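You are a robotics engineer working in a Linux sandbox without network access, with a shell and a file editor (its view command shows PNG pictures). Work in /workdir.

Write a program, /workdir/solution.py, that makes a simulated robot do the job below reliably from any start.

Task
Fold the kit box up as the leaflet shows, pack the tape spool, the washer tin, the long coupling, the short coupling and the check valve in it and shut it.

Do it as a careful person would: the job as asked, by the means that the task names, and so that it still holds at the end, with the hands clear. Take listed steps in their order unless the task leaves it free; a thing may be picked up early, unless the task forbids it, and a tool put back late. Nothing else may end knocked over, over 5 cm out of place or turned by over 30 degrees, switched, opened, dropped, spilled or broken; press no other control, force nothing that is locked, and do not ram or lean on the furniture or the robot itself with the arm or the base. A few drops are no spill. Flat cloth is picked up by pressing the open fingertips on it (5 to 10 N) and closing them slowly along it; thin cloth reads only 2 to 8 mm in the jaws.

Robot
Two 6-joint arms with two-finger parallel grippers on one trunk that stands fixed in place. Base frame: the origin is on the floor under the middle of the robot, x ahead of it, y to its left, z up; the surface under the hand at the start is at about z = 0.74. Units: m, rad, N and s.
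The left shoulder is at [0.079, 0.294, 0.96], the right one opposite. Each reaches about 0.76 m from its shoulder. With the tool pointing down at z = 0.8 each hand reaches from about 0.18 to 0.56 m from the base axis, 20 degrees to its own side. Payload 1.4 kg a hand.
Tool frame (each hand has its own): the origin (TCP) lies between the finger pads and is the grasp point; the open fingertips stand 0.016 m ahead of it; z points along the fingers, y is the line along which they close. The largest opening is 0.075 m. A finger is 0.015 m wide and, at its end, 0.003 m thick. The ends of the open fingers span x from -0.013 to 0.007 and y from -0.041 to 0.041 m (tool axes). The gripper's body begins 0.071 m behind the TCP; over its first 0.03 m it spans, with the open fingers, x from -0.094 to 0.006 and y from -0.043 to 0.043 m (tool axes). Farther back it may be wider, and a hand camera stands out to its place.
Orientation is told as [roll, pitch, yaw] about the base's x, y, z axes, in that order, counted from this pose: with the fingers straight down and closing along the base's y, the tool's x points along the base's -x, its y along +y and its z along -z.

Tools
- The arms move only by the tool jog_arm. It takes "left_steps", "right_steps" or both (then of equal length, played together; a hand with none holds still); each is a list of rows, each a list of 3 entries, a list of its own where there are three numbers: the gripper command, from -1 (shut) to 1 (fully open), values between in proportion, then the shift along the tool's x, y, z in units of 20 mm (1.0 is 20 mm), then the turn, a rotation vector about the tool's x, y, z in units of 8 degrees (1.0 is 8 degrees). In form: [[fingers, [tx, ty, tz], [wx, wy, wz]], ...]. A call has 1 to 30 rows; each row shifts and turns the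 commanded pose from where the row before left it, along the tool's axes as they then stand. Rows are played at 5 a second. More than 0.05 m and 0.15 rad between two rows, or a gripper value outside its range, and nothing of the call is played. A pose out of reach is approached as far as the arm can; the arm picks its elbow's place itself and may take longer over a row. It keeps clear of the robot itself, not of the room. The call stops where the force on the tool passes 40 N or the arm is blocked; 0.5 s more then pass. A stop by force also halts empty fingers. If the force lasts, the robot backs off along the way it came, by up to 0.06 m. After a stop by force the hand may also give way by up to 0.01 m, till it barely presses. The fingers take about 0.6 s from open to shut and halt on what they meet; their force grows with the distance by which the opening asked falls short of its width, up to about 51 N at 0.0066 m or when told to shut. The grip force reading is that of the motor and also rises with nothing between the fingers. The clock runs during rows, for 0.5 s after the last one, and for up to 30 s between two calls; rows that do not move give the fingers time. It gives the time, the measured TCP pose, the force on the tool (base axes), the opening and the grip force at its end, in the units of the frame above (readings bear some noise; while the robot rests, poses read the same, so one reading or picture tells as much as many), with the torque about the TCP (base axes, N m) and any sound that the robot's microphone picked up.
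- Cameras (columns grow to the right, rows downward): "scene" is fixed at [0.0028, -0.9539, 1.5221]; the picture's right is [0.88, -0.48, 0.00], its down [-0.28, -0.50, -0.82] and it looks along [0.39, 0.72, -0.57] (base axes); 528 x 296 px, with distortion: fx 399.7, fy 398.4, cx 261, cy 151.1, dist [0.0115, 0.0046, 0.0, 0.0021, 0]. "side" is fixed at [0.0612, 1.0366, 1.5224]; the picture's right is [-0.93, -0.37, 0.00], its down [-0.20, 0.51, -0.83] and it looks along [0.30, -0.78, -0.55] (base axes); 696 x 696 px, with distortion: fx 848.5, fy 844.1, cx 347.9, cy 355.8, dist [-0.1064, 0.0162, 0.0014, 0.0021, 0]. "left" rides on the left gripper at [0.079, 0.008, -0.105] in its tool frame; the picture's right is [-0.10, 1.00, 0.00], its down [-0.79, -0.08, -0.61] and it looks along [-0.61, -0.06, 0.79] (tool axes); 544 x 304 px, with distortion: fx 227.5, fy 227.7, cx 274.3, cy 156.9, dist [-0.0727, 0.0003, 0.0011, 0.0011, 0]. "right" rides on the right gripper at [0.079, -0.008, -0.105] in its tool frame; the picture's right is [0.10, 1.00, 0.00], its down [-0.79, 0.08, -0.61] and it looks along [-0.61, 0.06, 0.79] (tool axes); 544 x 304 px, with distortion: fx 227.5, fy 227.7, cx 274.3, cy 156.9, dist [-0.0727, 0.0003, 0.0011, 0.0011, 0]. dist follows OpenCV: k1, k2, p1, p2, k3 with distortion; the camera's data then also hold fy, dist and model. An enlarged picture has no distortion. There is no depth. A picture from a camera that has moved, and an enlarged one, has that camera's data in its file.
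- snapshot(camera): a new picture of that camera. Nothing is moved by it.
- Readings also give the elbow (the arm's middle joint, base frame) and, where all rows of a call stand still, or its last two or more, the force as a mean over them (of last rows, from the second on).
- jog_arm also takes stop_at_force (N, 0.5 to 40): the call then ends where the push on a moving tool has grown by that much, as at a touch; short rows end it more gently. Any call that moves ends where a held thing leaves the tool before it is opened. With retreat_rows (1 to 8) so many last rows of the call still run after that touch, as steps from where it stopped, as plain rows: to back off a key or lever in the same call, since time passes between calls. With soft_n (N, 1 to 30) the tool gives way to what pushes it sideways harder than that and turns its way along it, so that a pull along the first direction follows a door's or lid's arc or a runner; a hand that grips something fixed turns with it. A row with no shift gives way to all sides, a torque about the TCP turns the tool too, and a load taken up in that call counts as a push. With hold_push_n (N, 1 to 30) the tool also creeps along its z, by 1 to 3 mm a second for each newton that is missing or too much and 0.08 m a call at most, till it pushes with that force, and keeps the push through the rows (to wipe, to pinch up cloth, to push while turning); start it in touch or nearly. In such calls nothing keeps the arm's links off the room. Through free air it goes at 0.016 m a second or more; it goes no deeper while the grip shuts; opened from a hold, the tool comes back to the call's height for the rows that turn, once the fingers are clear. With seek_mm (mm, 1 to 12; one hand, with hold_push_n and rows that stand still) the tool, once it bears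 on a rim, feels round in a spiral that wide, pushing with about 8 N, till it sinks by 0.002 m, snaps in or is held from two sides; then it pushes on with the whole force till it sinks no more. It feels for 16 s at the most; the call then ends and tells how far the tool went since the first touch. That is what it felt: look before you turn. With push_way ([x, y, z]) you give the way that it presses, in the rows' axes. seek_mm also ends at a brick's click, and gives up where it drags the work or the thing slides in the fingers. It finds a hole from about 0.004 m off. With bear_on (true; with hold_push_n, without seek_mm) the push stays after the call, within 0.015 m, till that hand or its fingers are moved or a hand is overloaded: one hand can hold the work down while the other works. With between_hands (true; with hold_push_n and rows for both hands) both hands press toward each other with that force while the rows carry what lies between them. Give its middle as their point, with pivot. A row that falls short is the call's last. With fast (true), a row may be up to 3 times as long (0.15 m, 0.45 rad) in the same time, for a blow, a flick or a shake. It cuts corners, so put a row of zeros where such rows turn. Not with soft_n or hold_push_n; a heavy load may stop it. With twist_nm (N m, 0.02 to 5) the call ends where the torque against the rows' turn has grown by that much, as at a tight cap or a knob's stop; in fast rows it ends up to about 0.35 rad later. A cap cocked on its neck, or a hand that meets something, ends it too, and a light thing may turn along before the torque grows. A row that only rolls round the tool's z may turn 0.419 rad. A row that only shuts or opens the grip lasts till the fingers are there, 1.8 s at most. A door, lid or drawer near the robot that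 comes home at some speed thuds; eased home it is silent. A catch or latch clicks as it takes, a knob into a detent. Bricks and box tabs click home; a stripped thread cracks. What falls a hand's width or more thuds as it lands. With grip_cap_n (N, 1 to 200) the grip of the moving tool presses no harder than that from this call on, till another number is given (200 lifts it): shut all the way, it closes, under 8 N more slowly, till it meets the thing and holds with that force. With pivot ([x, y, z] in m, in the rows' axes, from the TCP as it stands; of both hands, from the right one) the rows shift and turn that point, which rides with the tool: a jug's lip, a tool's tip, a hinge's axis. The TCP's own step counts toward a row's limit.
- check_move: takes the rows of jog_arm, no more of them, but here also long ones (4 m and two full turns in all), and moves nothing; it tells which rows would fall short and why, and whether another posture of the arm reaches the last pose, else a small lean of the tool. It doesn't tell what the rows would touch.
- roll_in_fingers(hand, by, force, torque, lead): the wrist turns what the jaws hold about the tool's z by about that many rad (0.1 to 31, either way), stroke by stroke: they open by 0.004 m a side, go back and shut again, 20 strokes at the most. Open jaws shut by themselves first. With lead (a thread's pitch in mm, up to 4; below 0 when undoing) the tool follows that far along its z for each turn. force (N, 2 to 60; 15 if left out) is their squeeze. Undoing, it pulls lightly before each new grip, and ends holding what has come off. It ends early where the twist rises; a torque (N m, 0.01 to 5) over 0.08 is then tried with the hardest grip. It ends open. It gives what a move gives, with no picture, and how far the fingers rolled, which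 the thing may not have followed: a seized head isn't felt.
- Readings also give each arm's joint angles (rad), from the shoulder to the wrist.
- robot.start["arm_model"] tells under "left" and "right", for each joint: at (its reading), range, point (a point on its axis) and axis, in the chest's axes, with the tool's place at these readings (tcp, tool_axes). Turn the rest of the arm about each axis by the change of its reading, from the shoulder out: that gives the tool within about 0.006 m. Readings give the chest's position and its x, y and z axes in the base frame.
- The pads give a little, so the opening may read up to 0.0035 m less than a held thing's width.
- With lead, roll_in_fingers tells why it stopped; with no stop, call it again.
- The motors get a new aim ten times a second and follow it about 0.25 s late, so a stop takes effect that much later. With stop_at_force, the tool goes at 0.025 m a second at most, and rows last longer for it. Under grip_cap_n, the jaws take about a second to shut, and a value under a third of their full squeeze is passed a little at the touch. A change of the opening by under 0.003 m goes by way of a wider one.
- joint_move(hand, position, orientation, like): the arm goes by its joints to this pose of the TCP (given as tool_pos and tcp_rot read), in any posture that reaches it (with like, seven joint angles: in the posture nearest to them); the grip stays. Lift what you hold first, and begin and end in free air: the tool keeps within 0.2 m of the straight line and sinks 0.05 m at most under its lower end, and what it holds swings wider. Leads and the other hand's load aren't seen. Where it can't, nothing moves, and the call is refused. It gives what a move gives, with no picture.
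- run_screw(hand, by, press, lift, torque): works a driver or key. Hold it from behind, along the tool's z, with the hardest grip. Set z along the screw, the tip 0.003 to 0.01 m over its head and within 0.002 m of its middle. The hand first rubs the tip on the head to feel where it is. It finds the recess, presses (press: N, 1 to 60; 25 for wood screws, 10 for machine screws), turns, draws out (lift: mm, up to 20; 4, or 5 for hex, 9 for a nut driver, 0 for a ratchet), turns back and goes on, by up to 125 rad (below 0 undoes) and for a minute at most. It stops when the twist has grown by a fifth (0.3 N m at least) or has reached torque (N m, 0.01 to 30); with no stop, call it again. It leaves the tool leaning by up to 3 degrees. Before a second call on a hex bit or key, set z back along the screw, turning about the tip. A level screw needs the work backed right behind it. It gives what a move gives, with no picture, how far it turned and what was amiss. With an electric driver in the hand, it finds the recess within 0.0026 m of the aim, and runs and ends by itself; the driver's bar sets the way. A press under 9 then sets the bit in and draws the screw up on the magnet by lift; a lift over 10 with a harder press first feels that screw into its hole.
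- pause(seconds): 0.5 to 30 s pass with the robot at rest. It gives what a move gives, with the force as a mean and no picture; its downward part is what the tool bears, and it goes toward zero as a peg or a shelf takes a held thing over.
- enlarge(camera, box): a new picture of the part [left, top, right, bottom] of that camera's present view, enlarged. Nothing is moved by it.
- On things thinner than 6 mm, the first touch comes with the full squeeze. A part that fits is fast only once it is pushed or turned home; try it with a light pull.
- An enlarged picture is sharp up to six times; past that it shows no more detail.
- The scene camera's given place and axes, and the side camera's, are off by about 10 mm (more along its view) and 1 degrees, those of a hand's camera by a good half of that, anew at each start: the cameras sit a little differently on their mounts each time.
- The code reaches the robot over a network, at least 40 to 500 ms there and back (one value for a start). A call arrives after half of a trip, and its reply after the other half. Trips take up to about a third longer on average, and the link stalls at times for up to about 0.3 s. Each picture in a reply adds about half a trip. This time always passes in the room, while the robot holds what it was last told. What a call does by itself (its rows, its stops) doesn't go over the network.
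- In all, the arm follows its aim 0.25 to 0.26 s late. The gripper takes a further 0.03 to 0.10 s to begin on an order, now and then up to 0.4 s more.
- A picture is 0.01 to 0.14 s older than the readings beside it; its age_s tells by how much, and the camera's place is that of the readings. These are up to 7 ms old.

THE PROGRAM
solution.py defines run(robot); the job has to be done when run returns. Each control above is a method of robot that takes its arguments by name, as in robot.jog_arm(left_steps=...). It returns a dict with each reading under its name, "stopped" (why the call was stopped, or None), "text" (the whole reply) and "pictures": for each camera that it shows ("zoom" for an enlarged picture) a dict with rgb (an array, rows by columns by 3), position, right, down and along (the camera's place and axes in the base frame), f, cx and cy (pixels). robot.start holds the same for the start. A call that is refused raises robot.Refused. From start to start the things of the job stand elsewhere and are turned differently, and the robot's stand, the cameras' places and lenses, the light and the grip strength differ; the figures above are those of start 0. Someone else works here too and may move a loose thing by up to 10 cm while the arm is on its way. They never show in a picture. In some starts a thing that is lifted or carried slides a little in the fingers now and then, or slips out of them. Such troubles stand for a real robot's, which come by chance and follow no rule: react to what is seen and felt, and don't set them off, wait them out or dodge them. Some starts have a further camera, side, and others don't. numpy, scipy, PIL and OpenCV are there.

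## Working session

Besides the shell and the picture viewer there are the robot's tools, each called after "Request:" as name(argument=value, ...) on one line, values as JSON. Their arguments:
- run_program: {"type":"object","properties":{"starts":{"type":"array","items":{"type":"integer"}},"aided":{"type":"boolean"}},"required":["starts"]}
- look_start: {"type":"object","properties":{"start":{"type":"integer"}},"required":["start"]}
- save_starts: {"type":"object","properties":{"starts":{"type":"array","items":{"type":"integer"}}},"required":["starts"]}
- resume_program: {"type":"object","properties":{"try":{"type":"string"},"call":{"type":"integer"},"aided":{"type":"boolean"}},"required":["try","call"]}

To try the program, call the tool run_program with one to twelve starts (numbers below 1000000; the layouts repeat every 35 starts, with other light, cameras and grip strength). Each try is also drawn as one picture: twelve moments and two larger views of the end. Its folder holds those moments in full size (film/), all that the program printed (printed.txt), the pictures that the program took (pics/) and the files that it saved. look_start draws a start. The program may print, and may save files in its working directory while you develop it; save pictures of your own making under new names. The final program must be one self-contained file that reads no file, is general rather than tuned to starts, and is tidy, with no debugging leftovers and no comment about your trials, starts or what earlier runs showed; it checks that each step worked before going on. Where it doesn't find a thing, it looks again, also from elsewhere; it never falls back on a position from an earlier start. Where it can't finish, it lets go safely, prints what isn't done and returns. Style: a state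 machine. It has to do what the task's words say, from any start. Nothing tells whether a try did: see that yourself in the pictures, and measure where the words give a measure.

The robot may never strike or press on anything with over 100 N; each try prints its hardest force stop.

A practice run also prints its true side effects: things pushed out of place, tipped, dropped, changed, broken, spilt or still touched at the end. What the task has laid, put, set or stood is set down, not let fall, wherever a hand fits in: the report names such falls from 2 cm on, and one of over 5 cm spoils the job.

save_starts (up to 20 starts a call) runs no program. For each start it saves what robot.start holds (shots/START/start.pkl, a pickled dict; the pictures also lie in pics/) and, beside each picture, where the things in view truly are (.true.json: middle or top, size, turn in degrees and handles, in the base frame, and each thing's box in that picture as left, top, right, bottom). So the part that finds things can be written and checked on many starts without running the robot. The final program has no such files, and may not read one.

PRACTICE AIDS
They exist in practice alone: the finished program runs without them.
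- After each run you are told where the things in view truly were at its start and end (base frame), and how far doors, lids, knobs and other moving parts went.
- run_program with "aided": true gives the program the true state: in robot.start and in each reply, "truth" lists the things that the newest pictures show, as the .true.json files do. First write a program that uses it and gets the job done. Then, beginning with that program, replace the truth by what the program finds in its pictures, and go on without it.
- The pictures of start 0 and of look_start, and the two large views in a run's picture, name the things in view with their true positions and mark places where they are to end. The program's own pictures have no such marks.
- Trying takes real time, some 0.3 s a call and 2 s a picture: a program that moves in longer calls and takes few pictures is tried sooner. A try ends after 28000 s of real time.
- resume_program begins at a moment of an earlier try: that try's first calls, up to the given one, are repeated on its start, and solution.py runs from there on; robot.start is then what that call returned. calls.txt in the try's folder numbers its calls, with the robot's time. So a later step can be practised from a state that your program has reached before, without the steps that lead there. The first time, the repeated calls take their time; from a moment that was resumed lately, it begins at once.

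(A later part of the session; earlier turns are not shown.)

```bash
cd /workdir; cat dev/src/1_motion.py
```

```text
"""Fold the kit box, pack the five parts in it and shut it.

Lengths are in mm, angles in degrees unless they belong to joints, forces in N.
World axes are those of the robot's base, with z = 0 on the table top.
"""
import contextlib
import copy
import enum
import itertools
import re

import cv2
import numpy as np
from scipy.ndimage import map_coordinates
from scipy.spatial import cKDTree
from scipy.spatial.transform import Rotation

TABLE_HEIGHT = 740.0
UP = np.array([0.0, 0.0, 1.0])


class Setback(Exception):
    """A step went wrong; it may be tried again."""


class Dropped(Setback):
    """The carried part has left the fingers."""


# ---------------------------------------------------------------- geometry

def cos_sin(angle):
    return np.cos(np.radians(angle)), np.sin(np.radians(angle))


def wrap(angle):
    return (angle + 180) % 360 - 180


def rotation(vector):
    """Rotation matrix of a rotation vector in radians."""
    return cv2.Rodrigues(np.asarray(vector, float))[0]


def rotation_vector(matrix):
    return Rotation.from_matrix(matrix).as_rotvec()


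def spin(axis, angle):
    return rotation(np.radians(angle) * np.asarray(axis, float))


def pose(position=(0, 0, 0), axes=np.eye(3)):
    result = np.eye(4)
    result[:3, :3] = axes
    result[:3, 3] = position
    return result


def inverse(transform):
    axes = transform[:3, :3].T
    return pose(-axes @ transform[:3, 3], axes)


def apply(transform, points):
    return np.asarray(points, float) @ transform[:3, :3].T + transform[:3, 3]


def about(point, axis, angle):
    """A turn about the line through a point."""
    axes = spin(axis, angle)
    return pose(point - axes @ point, axes)


def nudge(six):
    """The transform of a shift (three values) and a rotation vector (three more)."""
    return pose(six[:3], rotation(six[3:]))


def difference(first, second):
    """The six values whose nudge leads from one pose to another."""
    step = inverse(first) @ second
    return np.r_[step[:3, 3], rotation_vector(step[:3, :3])]


def straight(first, second, stride, twist):
    """Poses after the first up to the second, at most stride mm and twist rad apart."""
    six = difference(first, second)
    count = int(np.ceil(max(np.linalg.norm(six[:3]) / stride, np.linalg.norm(six[3:]) / twist, 1)))
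    return [first @ nudge(six * (i + 1) / count) for i in range(count)]


def from_base(position):
    return 1000 * np.asarray(position, float) - TABLE_HEIGHT * UP


def camera_pose(raw):
    axes = np.transpose([raw["right"], raw["down"], raw["along"]])
    return pose(from_base(raw["position"]), rotation(rotation_vector(axes)))


# ---------------------------------------------------------------- the hand

TOOL_DOWN = np.diag([-1.0, 1.0, -1.0])
TIP = (-1.5, 0, 16)
FULL_OPENING = 75.0
FULL_GRIP = 200


def attitude(yaw, lean=0, tilt=0):
    """Tool axes. Lean moves the wrist toward the camera's side, tilt toward the tool's +y."""
    return spin(UP, yaw) @ TOOL_DOWN @ spin((1, 0, 0), tilt) @ spin((0, -1, 0), lean)


def hand_hulls(opening):
    """Convex pieces of the hand in tool axes; the camera comes last."""
    sections = [(-9, 3, 16), (-24, 7, -8), (-55, 17, -42), (-94, 23, -62), (-94, 23, -75)]
    hulls = [[(x, side * (opening / 2 + y), z) for back, thickness, z in pair
              for x in (back, 6) for y in (0, thickness)]
             for side in (1, -1) for pair in zip(sections, sections[1:])]
    for block in (((-84, 6), (-50, 50), (-90, -71)), ((-73, -15), (-29, 29), (-195, -90)),
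                  ((-15, 79), (-8, 8), (-133, -112)), ((69, 102), (-20, 20), (-130, -97))):
        hulls.append(list(itertools.product(*block)))
    return [np.array(hull, float) for hull in hulls]


class Aim:
    """A wanted tool pose, the wrench to exert there, and the opening (None keeps it)."""

    def __init__(self, tool, wrench=np.zeros(6), opening=None):
        self.tool, self.wrench, self.opening = tool, wrench, opening


class Frame:
    """Axes on the table. With mirror -1, y is reversed and all aims come out mirrored."""

    def __init__(self, x=0.0, y=0.0, yaw=0.0, mirror=1):
        self.x, self.y, self.yaw, self.mirror = x, y, yaw, mirror

    @property
    def transform(self):
        return pose((self.x, self.y, 0), spin(UP, self.yaw) * (1, self.mirror, 1))

    def world(self, points):
        return apply(self.transform, points)

    def local(self, points):
        return apply(inverse(self.transform), points)

    def aim(self, point, axes, by=TIP, force=(0, 0, 0), force_at=None, torque=(0, 0, 0),
            opening=None):
        """Put the tool's point `by` on `point`; axes is a matrix or (yaw, lean, tilt)."""
        own, flip = self.transform[:3, :3], np.array([1, self.mirror, 1])
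        axes = own @ (attitude(*axes) if np.ndim(axes) == 1 else axes) * flip
        force = own @ force
        lever = axes @ (flip * (by if force_at is None else force_at)) / 1000
        wrench = np.r_[force, np.cross(lever, force) + self.mirror * own @ torque]
        return Aim(pose(self.world(point) - axes @ (flip * by), axes), wrench, opening)


# ---------------------------------------------------------------- the arms

JOINTS = [0, 1, 3, 4, 5, 6]
STIFFNESS = np.array([80.0, 80, 80, 10, 10, 10])                # N m per rad
FRICTION_LAG = np.array([6, 6.5, 6.5, 21, 18, 16]) / 1000       # rad
LOADED_LAG = np.array([0, 2.1, 2.3, 3, 3, 0]) / 1000            # rad per N m borne
DROOP = np.array([0, -0.42, 0, -3, 0, 0]) / 1000                # rad per N m of weight
FLEX = np.array([0, 0.5, 1, 6, 9, 0]) / 1000                    # the same, unseen by the motors
BACKLASH = np.array([2, 1.5, 0.5, 1.5, 3, 2]) / 1000            # rad
LONGEST_LEAD = 118                                              # of the command over the tool
TRUNK_FRONT = 178
TRUNK = np.array(list(itertools.product((0, 168), (-350, 350), (60, 160))), float)


class Arm:
    """Kinematics, calibration and command state of one soft arm."""

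    def __init__(self, name, start):
        model = start["arm_model"][name]
        chest = from_base(start["chest position"]).round()
        self.name = name
        self.side = 1 if name == "left" else -1
        self.zero = np.array(model["at"])[JOINTS]
        self.limits = np.array(model["range"])[JOINTS]
        self.points = 1000 * np.array(model["point"])[JOINTS] + chest
        self.axes = np.array(model["axis"])[JOINTS]
        self.axes /= np.linalg.norm(self.axes, axis=1)[:, None]
        self.tool_at_zero = pose(1000 * np.array(model["tcp"]) + chest,
                                 rotation(rotation_vector(np.transpose(model["tool_axes"]))))
        self.offsets = np.zeros(6)          # true minus read joint angles
        self.footing = np.eye(4)            # true place of the whole arm
        self.heading = np.zeros(6)          # the way that each joint last turned
        self.read(start)
        self.stated_mount = inverse(self.reported) @ camera_pose(start["pictures"][name])
        self.mount = self.stated_mount      # of the camera on the hand
        self.opening = self.gap
        self.resume()

    def forward(self, joints):
        """Tool pose, Jacobian (m and rad) and joint points."""
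        turned, shifted, axes, points = np.eye(3), np.zeros(3), [], []
        for axis, point, angle in zip(self.axes, self.points, joints - self.zero):
            axes.append(turned @ axis)
            points.append(turned @ point + shifted)
            turned = turned @ rotation(axis * angle)
            shifted = points[-1] - turned @ point
        tool = pose(shifted, turned) @ self.tool_at_zero
        axes, points = np.array(axes), np.array(points)
        return tool, np.vstack([np.cross(axes, tool[:3, 3] - points).T / 1000, axes.T]), points

    def solve(self, tool, joints=None):
        """Joint angles nearest to a tool pose, and whether they reach it."""
        if joints is None:
            wrist = apply(tool, (-44, 0, -190)) - self.points[0]
            azimuth = np.arctan2(wrist[1], wrist[0])
            yaw = np.arctan2(-tool[1, 0] - tool[0, 1], tool[1, 1] - tool[0, 0])
            roll = np.radians(wrap(np.degrees(yaw - azimuth)))
            joints = np.array([-azimuth, 0.6, 1.6, 0.8, 1.57, roll])
        for _ in range(25):
            reached, jacobian, _ = self.forward(joints)
            miss = np.r_[(tool - reached)[:3, 3] / 1000,
                         rotation_vector(tool[:3, :3] @ reached[:3, :3].T)]
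            if np.abs(miss).max() < 1e-6:
                break
            step = np.linalg.solve(jacobian.T @ jacobian + 1e-5 * np.eye(6), jacobian.T @ miss)
            joints = np.clip(joints + step / max(1, np.abs(step).max() / 0.3), *self.limits.T)
        return joints, np.abs(miss).max() < 2e-3

    def leeway(self, aim):
        """How far (rad) the joints stay from their limits; below 0 if the aim can't be taken."""
        joints, reached = self.readings_for(aim.tool)
        hand = apply(aim.tool, np.vstack(hand_hulls(aim.opening or 0)))
        if not reached or hand[hand[:, 2] < 200, 0].min(initial=np.inf) < TRUNK_FRONT:
            return -1
        return min((joints - self.limits[:, 0] - (0, 0, 0.3, 0, 0, 0)).min(),
                   (self.limits[:, 1] - joints).min())

    def weight(self, joints):
        """Torque of gravity on each joint."""
        tool, jacobian, points = self.forward(joints)
        masses = [0, 1.4, 1.0, 0.45, 0.4, 0.7]
        centres = np.vstack([(points[:4] + points[1:5]) / 2, points[5], apply(tool, (-40, 0, -95))])
        moments = [masses[i:] @ (centres[i:] - points[i]) for i in range(6)]
        return (jacobian[3:].T * np.cross(moments, -0.00981 * UP)).sum(axis=1)

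    def misreading(self, joints):
        return self.offsets + FLEX * self.weight(joints)

    def true_pose(self, joints):
        """Where the tool truly is when the motors read these angles."""
        return self.footing @ self.forward(joints + self.misreading(joints))[0]

    def readings_for(self, tool, near=None):
        """The readings at which the tool truly has a pose, and whether it can."""
        tool = inverse(self.footing) @ tool
        near = self.solve(tool)[0] if near is None else near
        misreading = self.misreading(near)
        joints, reached = self.solve(tool, near + misreading)
        return joints - misreading, reached

    def read(self, reply):
        """Take in the readings of a reply."""
        turned = Rotation.from_euler("xyz", reply[self.name + "_tcp_rot"]).as_matrix()
        self.joints = np.array(reply[self.name + "_joint angles"])[JOINTS]
        self.report(pose(from_base(reply[self.name + "_tool_pos"]), turned @ TOOL_DOWN))
        self.gap = 1000 * reply[self.name + "_opening"]
        self.squeeze = reply[self.name + "_gripper_force"]

    def report(self, reported):
        """Work out the true tool pose from the one that the motors report."""
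        self.reported = reported
        self.joints = self.solve(reported, self.joints)[0] - BACKLASH * self.heading
        self.tool = self.true_pose(self.joints)

    def resume(self):
        """Go on from the measured pose, as the controller does after a stop."""
        self.command = self.reported
        self.wrench, self.trim = np.zeros(6), np.zeros(6)
        self.wanted = self.joints

    @property
    def target(self):
        """The true pose that was last aimed at."""
        return self.true_pose(self.wanted)

    def lead(self, joints, wrench):
        """How far the command must lead the joints to beat friction and exert a wrench."""
        jacobian, weight = self.forward(joints)[1], self.weight(joints)
        torque = jacobian.T @ wrench
        torque /= max(1, 1000 * np.linalg.norm(jacobian[:3] @ (torque / STIFFNESS)) / LONGEST_LEAD)
        lag = FRICTION_LAG + LOADED_LAG * np.abs(weight - torque)
        return (lag + BACKLASH) * self.heading + self.trim + DROOP * weight + torque / STIFFNESS

    def steer(self, way, least):
        """Note which joints are to turn by more than `least`, and which way."""
        heading = np.where(np.abs(way) > least, np.sign(way), self.heading)
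        self.trim, self.heading = self.trim * (heading == self.heading), heading

    def plan(self, aims, stride, twist):
        """Commands (pose, opening), one a row, that take the tool through the aims."""
        rows, command = [], self.command
        for aim in aims:
            path = straight(self.target, aim.tool, stride, twist)
            if aim.opening is not None:
                self.opening = aim.opening
            for tool, wrench in zip(path, np.linspace(self.wrench, aim.wrench, len(path) + 1)[1:]):
                joints, reached = self.readings_for(tool, self.wanted)
                if not reached:
                    raise Setback(f"the {self.name} hand can't reach {tool[:3, 3].round()}")
                self.steer(joints - self.wanted, 3e-4)
                stops = [(joints, wrench)] if rows else [(self.wanted, self.wrench), (joints, wrench)]
                for self.wanted, self.wrench in stops:
                    ahead = self.forward(self.wanted + self.lead(self.wanted, self.wrench))[0]
                    rows += [(step, self.opening) for step in straight(command, ahead, 45, 0.14)]
                    command = ahead
        return rows + rows[-1:]


class Driver:
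    """Plays planned moves on the robot and keeps both arms' readings current."""

    def __init__(self, robot):
        self.robot = robot
        self.arms = [Arm(name, robot.start) for name in ("left", "right")]
        self.clicks = 0

    def other(self, arm):
        return self.arms[arm is self.arms[0]]

    def call(self, control, **arguments):
        try:
            reply = getattr(self.robot, control)(**arguments)
        except self.robot.Refused as refusal:
            raise Setback(f"{control} was refused: {refusal}") from None
        self.clicks += sum(line.count("click") for line in reply["text"].split("\n")
                           if "heard" in line)
        return reply

    def move(self, ways, stride=20, twist=None, grip=None, carrying=False):
        """Take each arm through its list of aims; stride and twist are per row."""
        twist = twist or min(0.1, stride / 125)
        before = {arm: dict(vars(arm)) for arm in ways}
        try:
            plans = {arm: arm.plan(aims, stride, twist) for arm, aims in ways.items()}
        except Setback:
            for arm in ways:
                vars(arm).update(before[arm])
            raise
        stops = 0
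        while any(plans.values()):
            count = min(30, max(map(len, plans.values())))
            row = self.play(plans, count, grip)
            if row is None:
                plans = {arm: rows[count:] or rows[:0] for arm, rows in plans.items()}
                continue
            stops += 1
            if carrying or stops > 3:
                for arm in self.arms:
                    arm.resume()
                raise (Dropped if carrying else Setback)("a move was stopped")
            plans = self.rejoin(plans, row)

    def play(self, plans, count, grip):
        """Play the first rows of the plans; returns the row of a stop, or None."""
        arguments = {} if grip is None else {"grip_cap_n": grip}
        last = {}
        for arm, rows in plans.items():
            steps, last[arm] = [], arm.command
            for command, opening in (rows + (rows[-1:] or [(arm.command, arm.opening)]) * count)[:count]:
                six, last[arm] = difference(last[arm], command), command
                steps.append([float(np.clip(2 * opening / FULL_OPENING - 1, -1, 1)),
                              (six[:3] / 20).tolist(), (np.degrees(six[3:]) / 8).tolist()])
            arguments[arm.name + "_steps"] = steps
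        reply = self.call("jog_arm", **arguments)
        for arm in self.arms:
            arm.read(reply)
        for arm in plans:
            arm.command = last[arm]
        if reply["stopped"]:
            found = re.search(r"stopped in row (\d+)", reply["text"])
            return int(found[1]) if found else count
        if "out of reach" in reply["text"]:
            for arm in plans:
                arm.resume()
            raise Setback("a move fell short")
        return None

    def rejoin(self, plans, row):
        """A stop slackens both arms: plans that lead back to their commands and go on."""
        rests, joins = {}, {}
        for arm in self.arms:
            rows = plans.get(arm) or [(arm.command, arm.opening)]
            rests[arm] = rows[min(row, len(rows) - 1):]
            arm.command = arm.reported
            joins[arm] = straight(arm.command, rests[arm][0][0], 30, 0.1)
        count = max(map(len, joins.values()))
        return {arm: [(command, rests[arm][0][1]) for command in
                      [arm.command] * (count - len(joins[arm])) + joins[arm]] + rests[arm]
                for arm in self.arms}

    def go(self, arm, *aims, **manner):
        self.move({arm: aims}, **manner)

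    def settle(self, arm):
        """In free air, adjust the command until the fingertips are where they were sent."""
        for _ in range(4):
            if np.linalg.norm(apply(arm.tool, TIP) - apply(arm.target, TIP)) < 1.5:
                return
            miss = arm.wanted - arm.joints
            miss *= np.abs(miss) > np.array([2, 2, 2, 4, 5, 10]) / 1000
            arm.trim = arm.trim + np.clip(0.8 * miss, -0.012, 0.012)
            arm.steer(miss, 0)
            self.go(arm, Aim(arm.target))

    def travel(self, arm, aim):
        """Swing through free air by way of the joints, no lower than the lower end."""
        if np.abs(difference(arm.target, aim.tool) * np.repeat((1, 100), 3)).max() < 3 and aim.opening == arm.opening:
            return
        last, reached = arm.readings_for(aim.tool)
        if not reached:
            raise Setback(f"the {arm.name} hand can't reach {aim.tool[:3, 3].round()}")
        lowest = min(arm.target[2, 3], aim.tool[2, 3])
        corners = np.vstack(hand_hulls(arm.opening))
        rows = max(np.abs(last - arm.wanted).max() / 0.09,
                   np.linalg.norm((aim.tool - arm.target)[:3, 3]) / 28)
        aims = []
        for phase in np.linspace(0, np.pi, int(rows) + 3)[1:-1]:
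            tool = arm.true_pose(arm.wanted + (last - arm.wanted) * (1 - np.cos(phase)) / 2)
            tool[0, 3] += max(0, TRUNK_FRONT + 8 - apply(tool, corners)[:, 0].min())
            tool[2, 3] = max(tool[2, 3], lowest)
            aims.append(Aim(tool, opening=aim.opening))
        self.move({arm: aims + [aim]}, 45, 0.14, FULL_GRIP)

    def photograph(self, arm):
        """A picture from the arm's hand camera."""
        raw = self.call("snapshot", camera=arm.name)["pictures"][arm.name]
        arm.report(camera_pose(raw) @ inverse(arm.stated_mount))
        other = self.other(arm)
        links = other.forward(other.joints)[2]
        cube = np.array(list(itertools.product((-38, 38), repeat=3)))
        blockers = ([apply(arm.tool, hull) for hull in hand_hulls(arm.gap)[:-3]]
                    + [apply(other.tool, hull) for hull in hand_hulls(other.gap)]
                    + [np.vstack([links[i] + cube, links[i + 1] + cube]) for i in (2, 3, 4)]
                    + [TRUNK])
        return Picture(raw, arm.tool @ arm.mount, blockers)
```

```bash
cd /workdir; cat dev/src/2_vision.py dev/src/2b_parts.py
```

```text
# ---------------------------------------------------------------- the box

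CARD = 3.0
WALL = 51.0             # height of the walls
FLAP = 43.0             # width of the lid's wings and flap
HALF_X, HALF_Y = 91.5, 76.5
LID_START, LID_END, WING_X = 127.5, 270.5, 86.9


def describe_blank():
    """Hinges (parent, point, axis) and panel outlines of the flat blank.

    The origin is the middle of the base, y points to the lid and x away from the robot.
    """
    def rectangle(x0, x1, y0, y1):
        return [(x0, y0), (x1, y0), (x1, y1), (x0, y1)]

    hinges = {"front": ("base", (0, -HALF_Y), (-1, 0)), "top": ("front", (0, -127.5), (-1, 0)),
              "inner": ("top", (0, -134.2), (-1, 0)), "back": ("base", (0, HALF_Y), (1, 0)),
              "lid": ("back", (0, LID_START), (1, 0)), "flap": ("lid", (0, LID_END), (1, 0))}
    panels = [("base", rectangle(-HALF_X, HALF_X, -HALF_Y, HALF_Y)),
              ("front", rectangle(-93, 93, -127.5, -HALF_Y)),
              ("top", rectangle(-89.5, 89.5, -134.2, -127.5)),
              ("inner", [(-86.5, -182.5), (86.5, -182.5), (89, -134.2), (-89, -134.2)]),
              ("back", rectangle(-91.3, 91.3, HALF_Y, LID_START)),
              ("lid", rectangle(-88, 88, LID_START, LID_END)),
              ("flap", [(-82.5, LID_END), (82.5, LID_END), (70.5, 313.3), (-70.5, 313.3)])]
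    wing = [(WING_X, 134), (96, 136), (104.5, 141.5), (113, 151), (121.5, 164), (130, 181),
            (130, 247), (WING_X, 264.4)]
    ear = [(95.2, 73), (141, 73), (141, 112), (131, 132), (95.2, 132)]
    for sx in (-1, 1):
        hinges["side", sx] = ("base", (sx * HALF_X, 0), (0, -sx))
        hinges["wing", sx] = ("lid", (sx * WING_X, 0), (0, -sx))
        panels += [(("side", sx), rectangle(sx * HALF_X, sx * 142.2, -73.7, 73.7)),
                   (("wing", sx), np.multiply(wing, (sx, 1))),
                   ("inner", rectangle(sx * 34, sx * 68, -185.7, -175))]
        for sy in (-1, 1):
            hinges["ear", sx, sy] = (("side", sx), (0, sy * 73), (sy, 0))
            panels.append((("ear", sx, sy), np.multiply(ear, (sx, sy))))
    return hinges, [(name, np.c_[outline, np.full(len(outline), CARD / 2)])
                    for name, outline in panels]


def sample_edges(spacing=5):
    """Panel number, point and direction of samples along all panel edges."""
    samples = []
    for number, (_, outline) in enumerate(PANELS):
        for first, second in zip(outline, np.roll(outline, -1, axis=0)):
            length = np.linalg.norm(second - first)
            count = int(length / spacing) if length > 9 else 0
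            samples += [(number, first + (second - first) * (i + 0.5) / count,
                         (second - first) / length) for i in range(count)]
    return [np.array(column) for column in zip(*samples)]


HINGES, PANELS = describe_blank()
EDGE_PANELS, EDGE_POINTS, EDGE_DIRECTIONS = sample_edges()
PANEL_MIDDLES = np.array([outline.mean(axis=0) for _, outline in PANELS])
PANEL_SOLIDS = [np.vstack([outline - UP * CARD / 2, outline + UP * CARD / 2])
                for _, outline in PANELS]


def fold(name, *angles):
    """Where a panel lies in the box's axes, given the hinge angles from the base out to it."""
    if not angles:
        return np.eye(4)
    parent, point, axis = HINGES[name]
    return fold(parent, *angles[:-1]) @ about(np.r_[point, CARD / 2], (*axis, 0), angles[-1])


class Box(Frame):
    """Place and hinge angles of the box as last seen."""

    def __init__(self, *place):
        super().__init__(*place)
        self.angles = dict.fromkeys(HINGES, 0.0)

    def changed(self, names, values):
        """A copy with another x, y and yaw (the first values) and other angles."""
        result = copy.copy(self)
        result.x, result.y, result.yaw = values[:3]
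        result.angles = {**self.angles, **dict(zip(names, values[3:]))}
        return result

    def panel_poses(self):
        poses = {"base": self.transform}
        for name, (parent, _, _) in HINGES.items():
            angle = self.angles[name]
            poses[name] = poses[parent] @ fold(name, angle) if angle else poses[parent]
        return np.array([poses[name] for name, _ in PANELS])

    def solids(self):
        return [apply(*pair) for pair in zip(self.panel_poses(), PANEL_SOLIDS)]


# ---------------------------------------------------------------- seeing

class Picture:
    """An undistorted hand camera picture, balanced so that the table is grey."""

    FOCAL, CENTRE, SIZE = 220.0, np.array([320.0, 186.0]), (640, 360)

    def __init__(self, raw, camera, blockers):
        self.camera = camera
        lens = np.array([[raw["f"], 0, raw["cx"]], [0, raw.get("fy", raw["f"]), raw["cy"]], [0, 0, 1]])
        ideal = np.array([[self.FOCAL, 0, self.CENTRE[0]], [0, self.FOCAL, self.CENTRE[1]], [0, 0, 1]])
        columns, rows = cv2.initUndistortRectifyMap(
            lens, np.array(raw.get("dist", np.zeros(5)), float), None, ideal, self.SIZE, cv2.CV_32FC1)
        height, width = raw["rgb"].shape[:2]
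        hidden = cv2.dilate(self.silhouette(blockers), np.ones((13, 21), np.uint8))
        self.valid = ((columns > 1) & (columns < width - 2) & (rows > 1) & (rows < height - 2)
                      & (hidden == 0))
        rgb = cv2.remap(raw["rgb"].astype(np.float32), columns, rows, cv2.INTER_LINEAR)
        glaring = rgb > 249
        pixels = rgb[self.valid][::7] + 1
        redness = pixels[:, 0] / pixels[:, 2]
        grey = pixels[(redness > 0.8) & (redness < 1.3) & (pixels[:, 1] > 40) & (pixels[:, 1] < 240)]
        if len(grey) > 200:
            rgb = np.where(glaring.all(axis=2)[..., None], rgb, rgb * np.median(grey[:, 1:2] / grey, axis=0))
        self.rgb = rgb
        smooth = cv2.GaussianBlur(rgb, (0, 0), 0.7)
        self.warmth = smooth[..., 0] - smooth[..., 2]
        least = np.where(glaring.any(axis=2), 0.1, 0.19)
        self.cardness = (np.clip((self.warmth / (smooth[..., 0] + 12) - least) / 0.08, -1, 1)
                         * self.valid * np.where(glaring.all(axis=2), 0.35, 1))

    def project(self, points, camera=None):
        camera = self.camera if camera is None else camera
        seen = (points - camera[:3, 3]) @ camera[:3, :3]
        return self.CENTRE + self.FOCAL * seen[..., :2] / np.maximum(seen[..., 2:], 10)

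    def silhouette(self, solids, camera=None):
        """Mask of the pixels that convex solids cover."""
        camera = self.camera if camera is None else camera
        mask = np.zeros(self.SIZE[::-1], np.uint8)
        for solid in solids:
            if ((solid - camera[:3, 3]) @ camera[:3, 2]).max() > 10:
                hull = cv2.convexHull(np.int32(16 * self.project(solid, camera)))
                cv2.fillConvexPoly(mask, hull, 1, shift=4)
        return mask

    def overhead(self, layer, xs, ys, height):
        """A layer of the picture as it lies in a level plane: rows along x, columns along y."""
        grid = np.stack(np.meshgrid(xs, ys, [height], indexing="ij"), axis=-1)[:, :, 0]
        pixels = self.project(grid).astype(np.float32)
        return cv2.remap(layer.astype(np.float32), pixels, None, cv2.INTER_LINEAR)

    def agreement(self, solids):
        """Card pixels less other pixels within the solids' silhouette."""
        return float(self.cardness[self.silhouette(solids) > 0].sum())

    def match_edges(self, box, camera, reach):
        """Pair samples of the box's outline with card edges up to `reach` pixels away.

        Returns their panels, points on the panels, pixels and normals, and the number in view.
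        """
        def sample(layer, pixels, order=1):
            return map_coordinates(layer, [pixels[..., 1], pixels[..., 0]], order=order)

        poses = box.panel_poses()[EDGE_PANELS]
        points, faces = carry(poses, EDGE_POINTS), poses[:, :3, 2]
        pixels = self.project(points, camera)
        along = self.project(carry(poses, EDGE_POINTS + EDGE_DIRECTIONS), camera) - pixels
        normals = along[:, ::-1] * (1, -1) / (np.linalg.norm(along, axis=1)[:, None] + 1e-9)
        inward = self.project(carry(poses, PANEL_MIDDLES[EDGE_PANELS]), camera) - pixels
        normals *= np.where((normals * inward).sum(axis=1) > 0, -1, 1)[:, None]
        facing = np.sign(((camera[:3, 3] - points) * faces).sum(axis=1))[:, None] * CARD / 2
        bulge = ((self.project(points + faces * facing, camera) - pixels) * normals).sum(axis=1)[:, None]
        beyond = pixels + normals * np.abs(bulge)
        pixels = pixels + normals * np.maximum(bulge, 0)
        covered, valid = self.silhouette(box.solids(), camera), self.valid.view(np.uint8)
        visible = (points - camera[:3, 3]) @ camera[:3, 2] > 40
        for distance in (2, 4.5):
            visible &= sample(covered, beyond + distance * normals, 0) == 0
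        for distance in (-3, 3):
            visible &= sample(valid, pixels + distance * normals, 0) > 0
        steps = np.arange(-reach - 3, reach + 3.01, 0.25)
        lines = pixels[:, None] + normals[:, None] * steps[:, None]
        warmth, cardness = sample(self.warmth, lines), sample(self.cardness, lines)
        drop = ((warmth[:, 8:-16] - warmth[:, 16:-8])
                * (cardness[:, 4:-20] > 0.3) * (cardness[:, 24:] < -0.3))
        found = visible & (drop.max(axis=1) > 8)
        pixels = pixels + normals * steps[12:-12][drop.argmax(axis=1)][:, None]
        local = EDGE_POINTS + UP * facing * (bulge > 0)
        return EDGE_PANELS[found], local[found], pixels[found], normals[found], visible.sum()


def carry(poses, points):
    """Each point by its own pose."""
    return np.einsum("nij,nj->ni", poses[:, :3, :3], points) + poses[:, :3, 3]


def fit_edges(pictures, layout, values, expected, spread, reaches):
    """Adjust values until the box and cameras of layout(values) fit the card's edges.

    Returns the values, their information matrix and the share of the outline that fits.
    """
    def misses(trial):
        box, cameras = layout(trial)
        poses = box.panel_poses()
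        return np.concatenate([
            ((picture.project(carry(poses[panels], points), camera) - pixels) * normals).sum(axis=1)
            for picture, camera, (panels, points, pixels, normals, _)
            in zip(pictures, cameras, matches)])

    spread = np.asarray(spread, float)
    for reach in reaches:
        box, cameras = layout(values)
        matches = [picture.match_edges(box, camera, reach)
                   for picture, camera in zip(pictures, cameras)]
        for _ in range(2):
            miss = misses(values)
            slopes = np.transpose([misses(values + step) - miss
                                   for step in np.diag(spread / 1000)]) * 1000
            change = np.zeros(len(values))
            for _ in range(6):
                weights = 1 / (1 + ((miss + slopes @ change) / (reach / 4)) ** 2)
                information = slopes.T @ (slopes * weights[:, None]) + np.eye(len(values))
                change = -np.linalg.solve(
                    information, slopes.T @ (weights * miss) + (values - expected) / spread)
            values = values + change * spread
    fitting = (np.abs(misses(values)) < 1.5).sum() / max(40, sum(match[-1] for match in matches))
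    return values, information / np.outer(spread, spread), fitting


def locate_camera(picture, box):
    """Camera pose from which the box looks as in the picture, its information, and the fit."""
    values, information, fitting = fit_edges(
        [picture], lambda six: (box, [picture.camera @ nudge(six)]), np.zeros(6), 0,
        [20] * 3 + [0.1] * 3, (30, 20, 12, 6, 3, 2))
    return picture.camera @ nudge(values), information, fitting


def search_blank(picture):
    """The likeliest places of the flat blank, one for each way round."""
    cell = 5
    xs, ys = np.arange(-150, 1000, cell), np.arange(-750, 750, cell)
    chart = picture.overhead(picture.cardness, xs, ys, CARD)
    guesses = []
    for mirror in (1, -1):
        scored = []
        for yaw in range(-90, 90, 4):
            template = np.zeros((141, 141), np.float32)
            for solid in Box(0, 0, yaw, mirror).solids():
                outline = np.int32(16 * (solid[:, 1::-1] / cell + 70))
                cv2.fillConvexPoly(template, cv2.convexHull(outline), 1, shift=4)
            _, score, _, (column, row) = cv2.minMaxLoc(cv2.matchTemplate(chart, template, cv2.TM_CCORR))
            scored.append((score, xs[row + 70], ys[column + 70], yaw, mirror))
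        guesses.append(Box(*max(scored)[1:]))
    return guesses


def search_box(pictures, box, unsure, radius=0):
    """The place and angles near those given at which the box covers the most card.

    `unsure` gives the range of each hinge whose angle is to be found.
    """
    def agreement(values):
        solids = box.changed(names, values).solids()
        return (sum(picture.agreement(solids) for picture in pictures)
                - np.abs(values - expected)[3:].sum())

    names = list(unsure)
    expected = np.array([box.x, box.y, box.yaw] + [box.angles[name] for name in names], float)
    units, shifts = np.eye(len(expected)), np.arange(-radius, radius + 1, 40)
    best = max((expected + x * units[0] + y * units[1] for x in shifts for y in shifts), key=agreement)
    for stride in (20, 8, 3):
        for i, name in enumerate(names, 3):
            angles = np.arange(unsure[name][0], unsure[name][1] + 1, 5)
            best = max([best] + [best + (angle - best[i]) * units[i] for angle in angles], key=agreement)
        steps = [sign * stride * units[i] / (1, 1, 3)[i] for i in range(3) for sign in (1, -1)]
        for _ in range(12):
            previous, best = best, max([best] + [best + step for step in steps], key=agreement)
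            if best is previous:
                break
    return box.changed(names, best)


def fit_box(pictures, box, names, leeway=30):
    """The box with its place and the named angles fitted to the card's edges, and the fit."""
    def layout(values):
        wobbles = values[3 + len(names):].reshape(-1, 2)
        return (box.changed(names, values),
                [picture.camera @ nudge((0, 0, 0, *wobble, 0))
                 for picture, wobble in zip(pictures, wobbles)])

    still = [0] * 2 * len(pictures)
    expected = np.array([box.x, box.y, box.yaw] + [box.angles[name] for name in names] + still, float)
    spread = [leeway, leeway, leeway / 3] + [3] * len(names) + [0.001] * len(still)
    values, _, fitting = fit_edges(pictures, layout, expected, expected, spread, (8, 5, 3, 2))
    return box.changed(names, values), fitting


def calibrate(arms, views):
    """Fit each arm's joint offsets, footing and camera mount to views of the flat blank.

    A view is (arm, joint readings, blank, camera pose that fits this blank, its information).
    Returns the blank at its fitted place and each view's misfit in standard deviations.
    """
    def adopt(scaled):
        values = usual + scaled * spread
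        for arm, (offsets, footing, mount) in zip(arms, values[:36].reshape(2, 3, 6)):
            arm.offsets, arm.footing = offsets, nudge(footing)
            arm.mount = arm.stated_mount @ nudge(mount)
        return first.changed([], values[36:])

    def misfits(scaled):
        place = adopt(scaled).transform
        rows = [whiten @ difference(place @ relative, arm.true_pose(joints) @ arm.mount)
                for arm, joints, relative, whiten in fixed]
        # The world's axes are tied to the readings straight ahead of each shoulder.
        rows += [np.ravel([(arm.true_pose(joints) - arm.forward(joints)[0])[:3, 3] / 3
                           for joints in ahead]) for arm in arms]
        return np.array(rows)

    ahead = [arms[0].solve(pose((x, arms[0].points[0, 1], 60), TOOL_DOWN))[0] for x in (300, 450)]
    jitter = np.diag([0.5] * 3 + [0.002] * 3) ** 2
    fixed = [(arm, joints, inverse(blank.transform) @ camera,
              np.linalg.cholesky(np.linalg.inv(np.linalg.inv(information) + jitter)).T)
             for arm, joints, blank, camera, information in views]
    first = views[0][2]
    usual = np.concatenate([np.r_[np.zeros(8), -5, 0.003 * arm.side, -0.019, np.zeros(7)] for arm in arms]
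                           + [(first.x, first.y, first.yaw)])
    spread = np.array(([0.04] * 6 + [10, 8, 5, 0.004, 0.004, 0.01] + [5] * 3 + [0.01] * 3) * 2
                      + [100, 100, 30])
    scaled = np.zeros(len(usual))
    for _ in range(3):
        miss = misfits(scaled).ravel()
        slopes = np.transpose([misfits(scaled + step / 1000).ravel() - miss
                               for step in np.eye(len(scaled))]) * 1000
        change, weights = None, np.ones(len(miss))
        for _ in range(8):
            change = -np.linalg.solve(slopes.T @ (slopes * weights[:, None]) + np.eye(len(scaled)),
                                      slopes.T @ (weights * miss) + scaled)
            weights = np.repeat(1 / (1 + ((miss + slopes @ change).reshape(-1, 6) ** 2).mean(axis=1) / 3), 6)
        scaled = scaled + change
    return adopt(scaled), np.abs(misfits(scaled)[:len(views)]).max(axis=1)


# ---------------------------------------------------------------- the parts

WHITE, GREY, DARK = [(level,) * 3 for level in (0.96, 0.4, 0.26)]
BLUE, DEEP_BLUE, PALE_BLUE = (0.3, 0.45, 0.67), (0.13, 0.22, 0.35), (0.44, 0.55, 0.69)
BRASS, DULL_BRASS, BORE = (0.68, 0.55, 0.33), (0.28, 0.23, 0.13), (0.16, 0.12, 0.06)


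class Part:
    """A round part to be packed, and where it was last seen.

    Its shape is a stack of (radius, bottom, top, colour of the side, colour of the end).
    """

    def __init__(self, name, shape, grip_height, slot, least_match):
        self.name, self.shape, self.slot, self.least_match = name, shape, slot, least_match
        self.radius, self.length = shape[0][0], shape[-1][2]
        self.upright_grip_height = grip_height
        self.place = None
        self.heading = None         # of its axis, if it lies on its side
        self.packed = False

    @property
    def height(self):
        return self.length if self.heading is None else 2 * self.radius

    @property
    def extent(self):
        return self.radius if self.heading is None else np.hypot(self.radius, self.length / 2)

    @property
    def grip_height(self):
        return self.upright_grip_height if self.heading is None else 3


def list_parts():
    def coupling(length):
        return [(15.3, 0, 13, DULL_BRASS, BRASS), (9, 13, length, BRASS, BRASS),
                (6, length, length, BORE, BORE)]

    return [Part("tape spool", [(25, 0, 17, DEEP_BLUE, BLUE), (21.5, 17, 17, WHITE, WHITE),
                                (10.6, 17, 17, DARK, DARK)], 3, (-42, -20), 0.55),
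            Part("washer tin", [(21, 0, 20, GREY, WHITE)], 4, (40, -22), 0.6),
            Part("check valve", [(10, 0, 24, GREY, WHITE), (5.8, 24, 24, PALE_BLUE, PALE_BLUE)],
                 6, (-46, 36), 0.3),
            Part("short coupling", coupling(29), 2, (45, 34), 0.5),
            Part("long coupling", coupling(43), 2, (-2, 30), 0.5)]


def disc(size):
    return cv2.getStructuringElement(cv2.MORPH_ELLIPSE, (size, size))


def tones(rgb):
    """Brightness and warmth, on a scale that the strength of the light only shifts."""
    return np.log(np.float32(rgb) + 15) @ np.float32([[0.35, 1], [0.35, 0], [0, -1]])


class Patch:
    """What a picture shows around a spot, square to the line of sight and at a fixed scale."""

    PITCH, SIZE = 1.25, 121

    def __init__(self, picture, spot):
        self.eye, self.middle = picture.camera[:3, 3], np.r_[spot[:2], 15]
        self.distance = np.linalg.norm(self.middle - self.eye)
        ahead = (self.middle - self.eye) / self.distance
        across = np.cross(picture.camera[:3, 1], ahead)
        across /= np.linalg.norm(across)
        self.axes = np.array([across, np.cross(ahead, across), ahead])
        offsets = self.PITCH * (np.mgrid[:self.SIZE, :self.SIZE].T - self.SIZE // 2)
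        pixels = picture.project(self.middle + offsets @ self.axes[:2]).astype(np.float32)
        valid, card = (cv2.remap(mask.view(np.uint8), pixels, None, cv2.INTER_NEAREST)
                       for mask in (picture.valid, picture.cardness > 0))
        self.in_view = valid[45:-45, 45:-45].mean() > 0.8
        if self.in_view:
            inner = np.s_[25:-25, 25:-25]
            if card[inner].sum() < 0.5 * valid[inner].sum():    # on the table: leave the card out
                sheet = cv2.dilate(cv2.erode(card | 1 - valid, disc(39)), disc(47))
                valid[(sheet & cv2.dilate(card, disc(5))) > 0] = 0
            self.valid = np.float32(valid)
            rgb = cv2.remap(picture.rgb, pixels, None, cv2.INTER_LINEAR)
            ground = np.median(np.vstack([rgb[inner][valid[inner] > 0], rgb[0, :1]]), axis=0)
            self.level, self.ground = ground[2], tones(ground)
            self.excess = (tones(rgb) - self.ground) * self.valid[..., None]

    def render(self, part, heading, white):
        """Tones and cover of the part as it would look in the middle of the patch."""
        turned = np.eye(3) if heading is None else spin(UP, heading) @ spin((0, 1, 0), 90)
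        faces_us = turned[:, 2] @ self.axes[2] < 0
        circle = np.c_[np.transpose(cos_sin(np.arange(0, 360, 15))), np.zeros(24)]
        canvas = np.zeros((219, 219, 3), np.float32)
        for radius, bottom, top, side, end in part.shape[::1 if faces_us else -1]:
            rims = [radius * circle + UP * (z - part.length / 2) for z in (bottom, top)]
            for points, colour in ((np.vstack(rims), side), (rims[int(faces_us)], end)):
                seen = points @ turned.T @ self.axes.T
                pixels = 109 + 3 * seen[:, :2] / self.PITCH / (1 + seen[:, 2:] / self.distance)
                cv2.fillConvexPoly(canvas, cv2.convexHull(np.int32(pixels.round())), 
                                   (*(tones(np.minimum(white * np.array(colour), 255)) - self.ground).tolist(), 1))
        brightness, warmth, cover = cv2.split(cv2.resize(canvas, (73, 73), interpolation=cv2.INTER_AREA))
        pixel = self.distance / Picture.FOCAL / self.PITCH
        return cv2.merge([cv2.GaussianBlur(brightness, (0, 0), 0.8 * pixel),
                          cv2.GaussianBlur(warmth, (0, 0), 1.4 * pixel)]), cover

    def match(self, part, heading, reach):
        """The share of the local contrast that the part explains, and its best place."""
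        def total(image, kernel):
            return cv2.matchTemplate(image, kernel, cv2.TM_CCORR)

        def explained(white):
            looks, cover = self.render(part, heading, white)
            around = cv2.dilate(np.float32(cover > 0.3), disc(15))
            gain = 2 * total(self.excess, looks) - total(self.valid, (looks ** 2).sum(axis=2))
            return gain / total((self.excess ** 2).sum(axis=2) + 0.001, around)

        share = np.maximum(explained(1.35 * self.level), explained(2 * self.level))
        shifts = self.PITCH * (np.mgrid[:len(share), :len(share)].T - len(share) // 2)
        share[np.linalg.norm(shifts, axis=2) > reach] = -1
        weights = np.maximum(share - share.max() + 0.05, 0)[..., None]
        sight = self.middle + (shifts * weights).sum(axis=(0, 1)) / weights.sum() @ self.axes[:2] - self.eye
        height = part.length / 2 if heading is None else part.radius
        return share.max(), (self.eye + sight * (height - self.eye[2]) / sight[2])[:2]


def odd_spots(picture):
    """Places on the table where something small stands out from its surroundings."""
    cell = 3
    xs, ys = np.arange(150, 830, cell), np.arange(-660, 660, cell)
    valid = picture.overhead(picture.valid, xs, ys, 15) > 0.99
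    rgb = picture.overhead(picture.rgb, xs, ys, 15).clip(0, 255)
    rgb[~valid] = np.median(picture.rgb[picture.valid], axis=0)
    contrast = np.linalg.norm(tones(rgb) - tones(cv2.medianBlur(rgb.astype(np.uint8), 35)), axis=2)
    contrast = cv2.GaussianBlur(np.minimum(contrast, 0.6), (0, 0), 3.5)
    peaks = (contrast == cv2.dilate(contrast, np.ones((9, 9), np.uint8))) & (contrast > 0.06)
    return [np.array([xs[row], ys[column]]) for row, column in np.argwhere(peaks)]


def find_parts(pictures, parts, headings=(None,), taken=()):
    """Sightings {part: (place, heading)} that hold up in all pictures that show the place."""
    def near(first, second, distance):
        return np.linalg.norm(first - second) < distance

    guesses = []
    for picture in pictures:
        for patch in (Patch(picture, spot) for spot in odd_spots(picture)):
            if patch.in_view and patch.distance < 650:
                guesses += [(*patch.match(part, heading, 30), part, heading)
                            for part in parts for heading in headings]
    checked = []
    for score, place, part, heading in sorted(guesses, key=lambda guess: -guess[0]):
        if score > 0.3 and not any(part is old[2] and near(place, old[1], 15) for old in checked):
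            patches = [patch for patch in (Patch(picture, place) for picture in pictures) if patch.in_view]
            if patches:
                scores, places = map(np.array, zip(*(patch.match(part, heading, 8) for patch in patches)))
                weights = np.array([patch.distance ** -3 for patch in patches])
                checked.append((np.average(scores.clip(0), weights=weights) - 0.06 * (heading is not None),
                                np.average(places, 0, weights * scores.clip(0.01)), part, heading))
    found, taken = {}, list(taken)
    for score, place, part, heading in sorted(checked, key=lambda guess: -guess[0]):
        if (score > part.least_match and part not in found and abs(place[1]) < 625
                and not any(near(place, other, 20) for other in taken)):
            log('  found', part.name, round(score, 2), place.round(), heading)
            found[part] = place, heading
            taken.append(place)
    return found


def find_table_edge(pictures):
    """The x of the table's near edge: the line along y at which the pictures change most."""
    xs, ys = np.arange(170, 350, 2), np.arange(-450, 450, 4)
    strength, seen = np.zeros(len(xs) - 4), np.zeros(len(xs) - 4)
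    for picture in pictures:
        bare = picture.overhead(picture.valid & (picture.cardness < 0), xs, ys, 0) > 0.99
        bare = cv2.erode(bare.astype(np.uint8), np.ones((9, 5), np.uint8))[2:-2]
        tones = np.log(picture.overhead(picture.rgb, xs, ys, 0) + 10) @ [[0, -2], [1, 4], [0, -2]]
        change = np.clip(tones[4:] - tones[:-4], -0.15, 0.15) * bare[..., None]
        strength += np.linalg.norm(change.sum(axis=1), axis=1)
        seen += bare.sum(axis=1)
    return xs[2 + np.argmax(strength / (seen + 150))]
```

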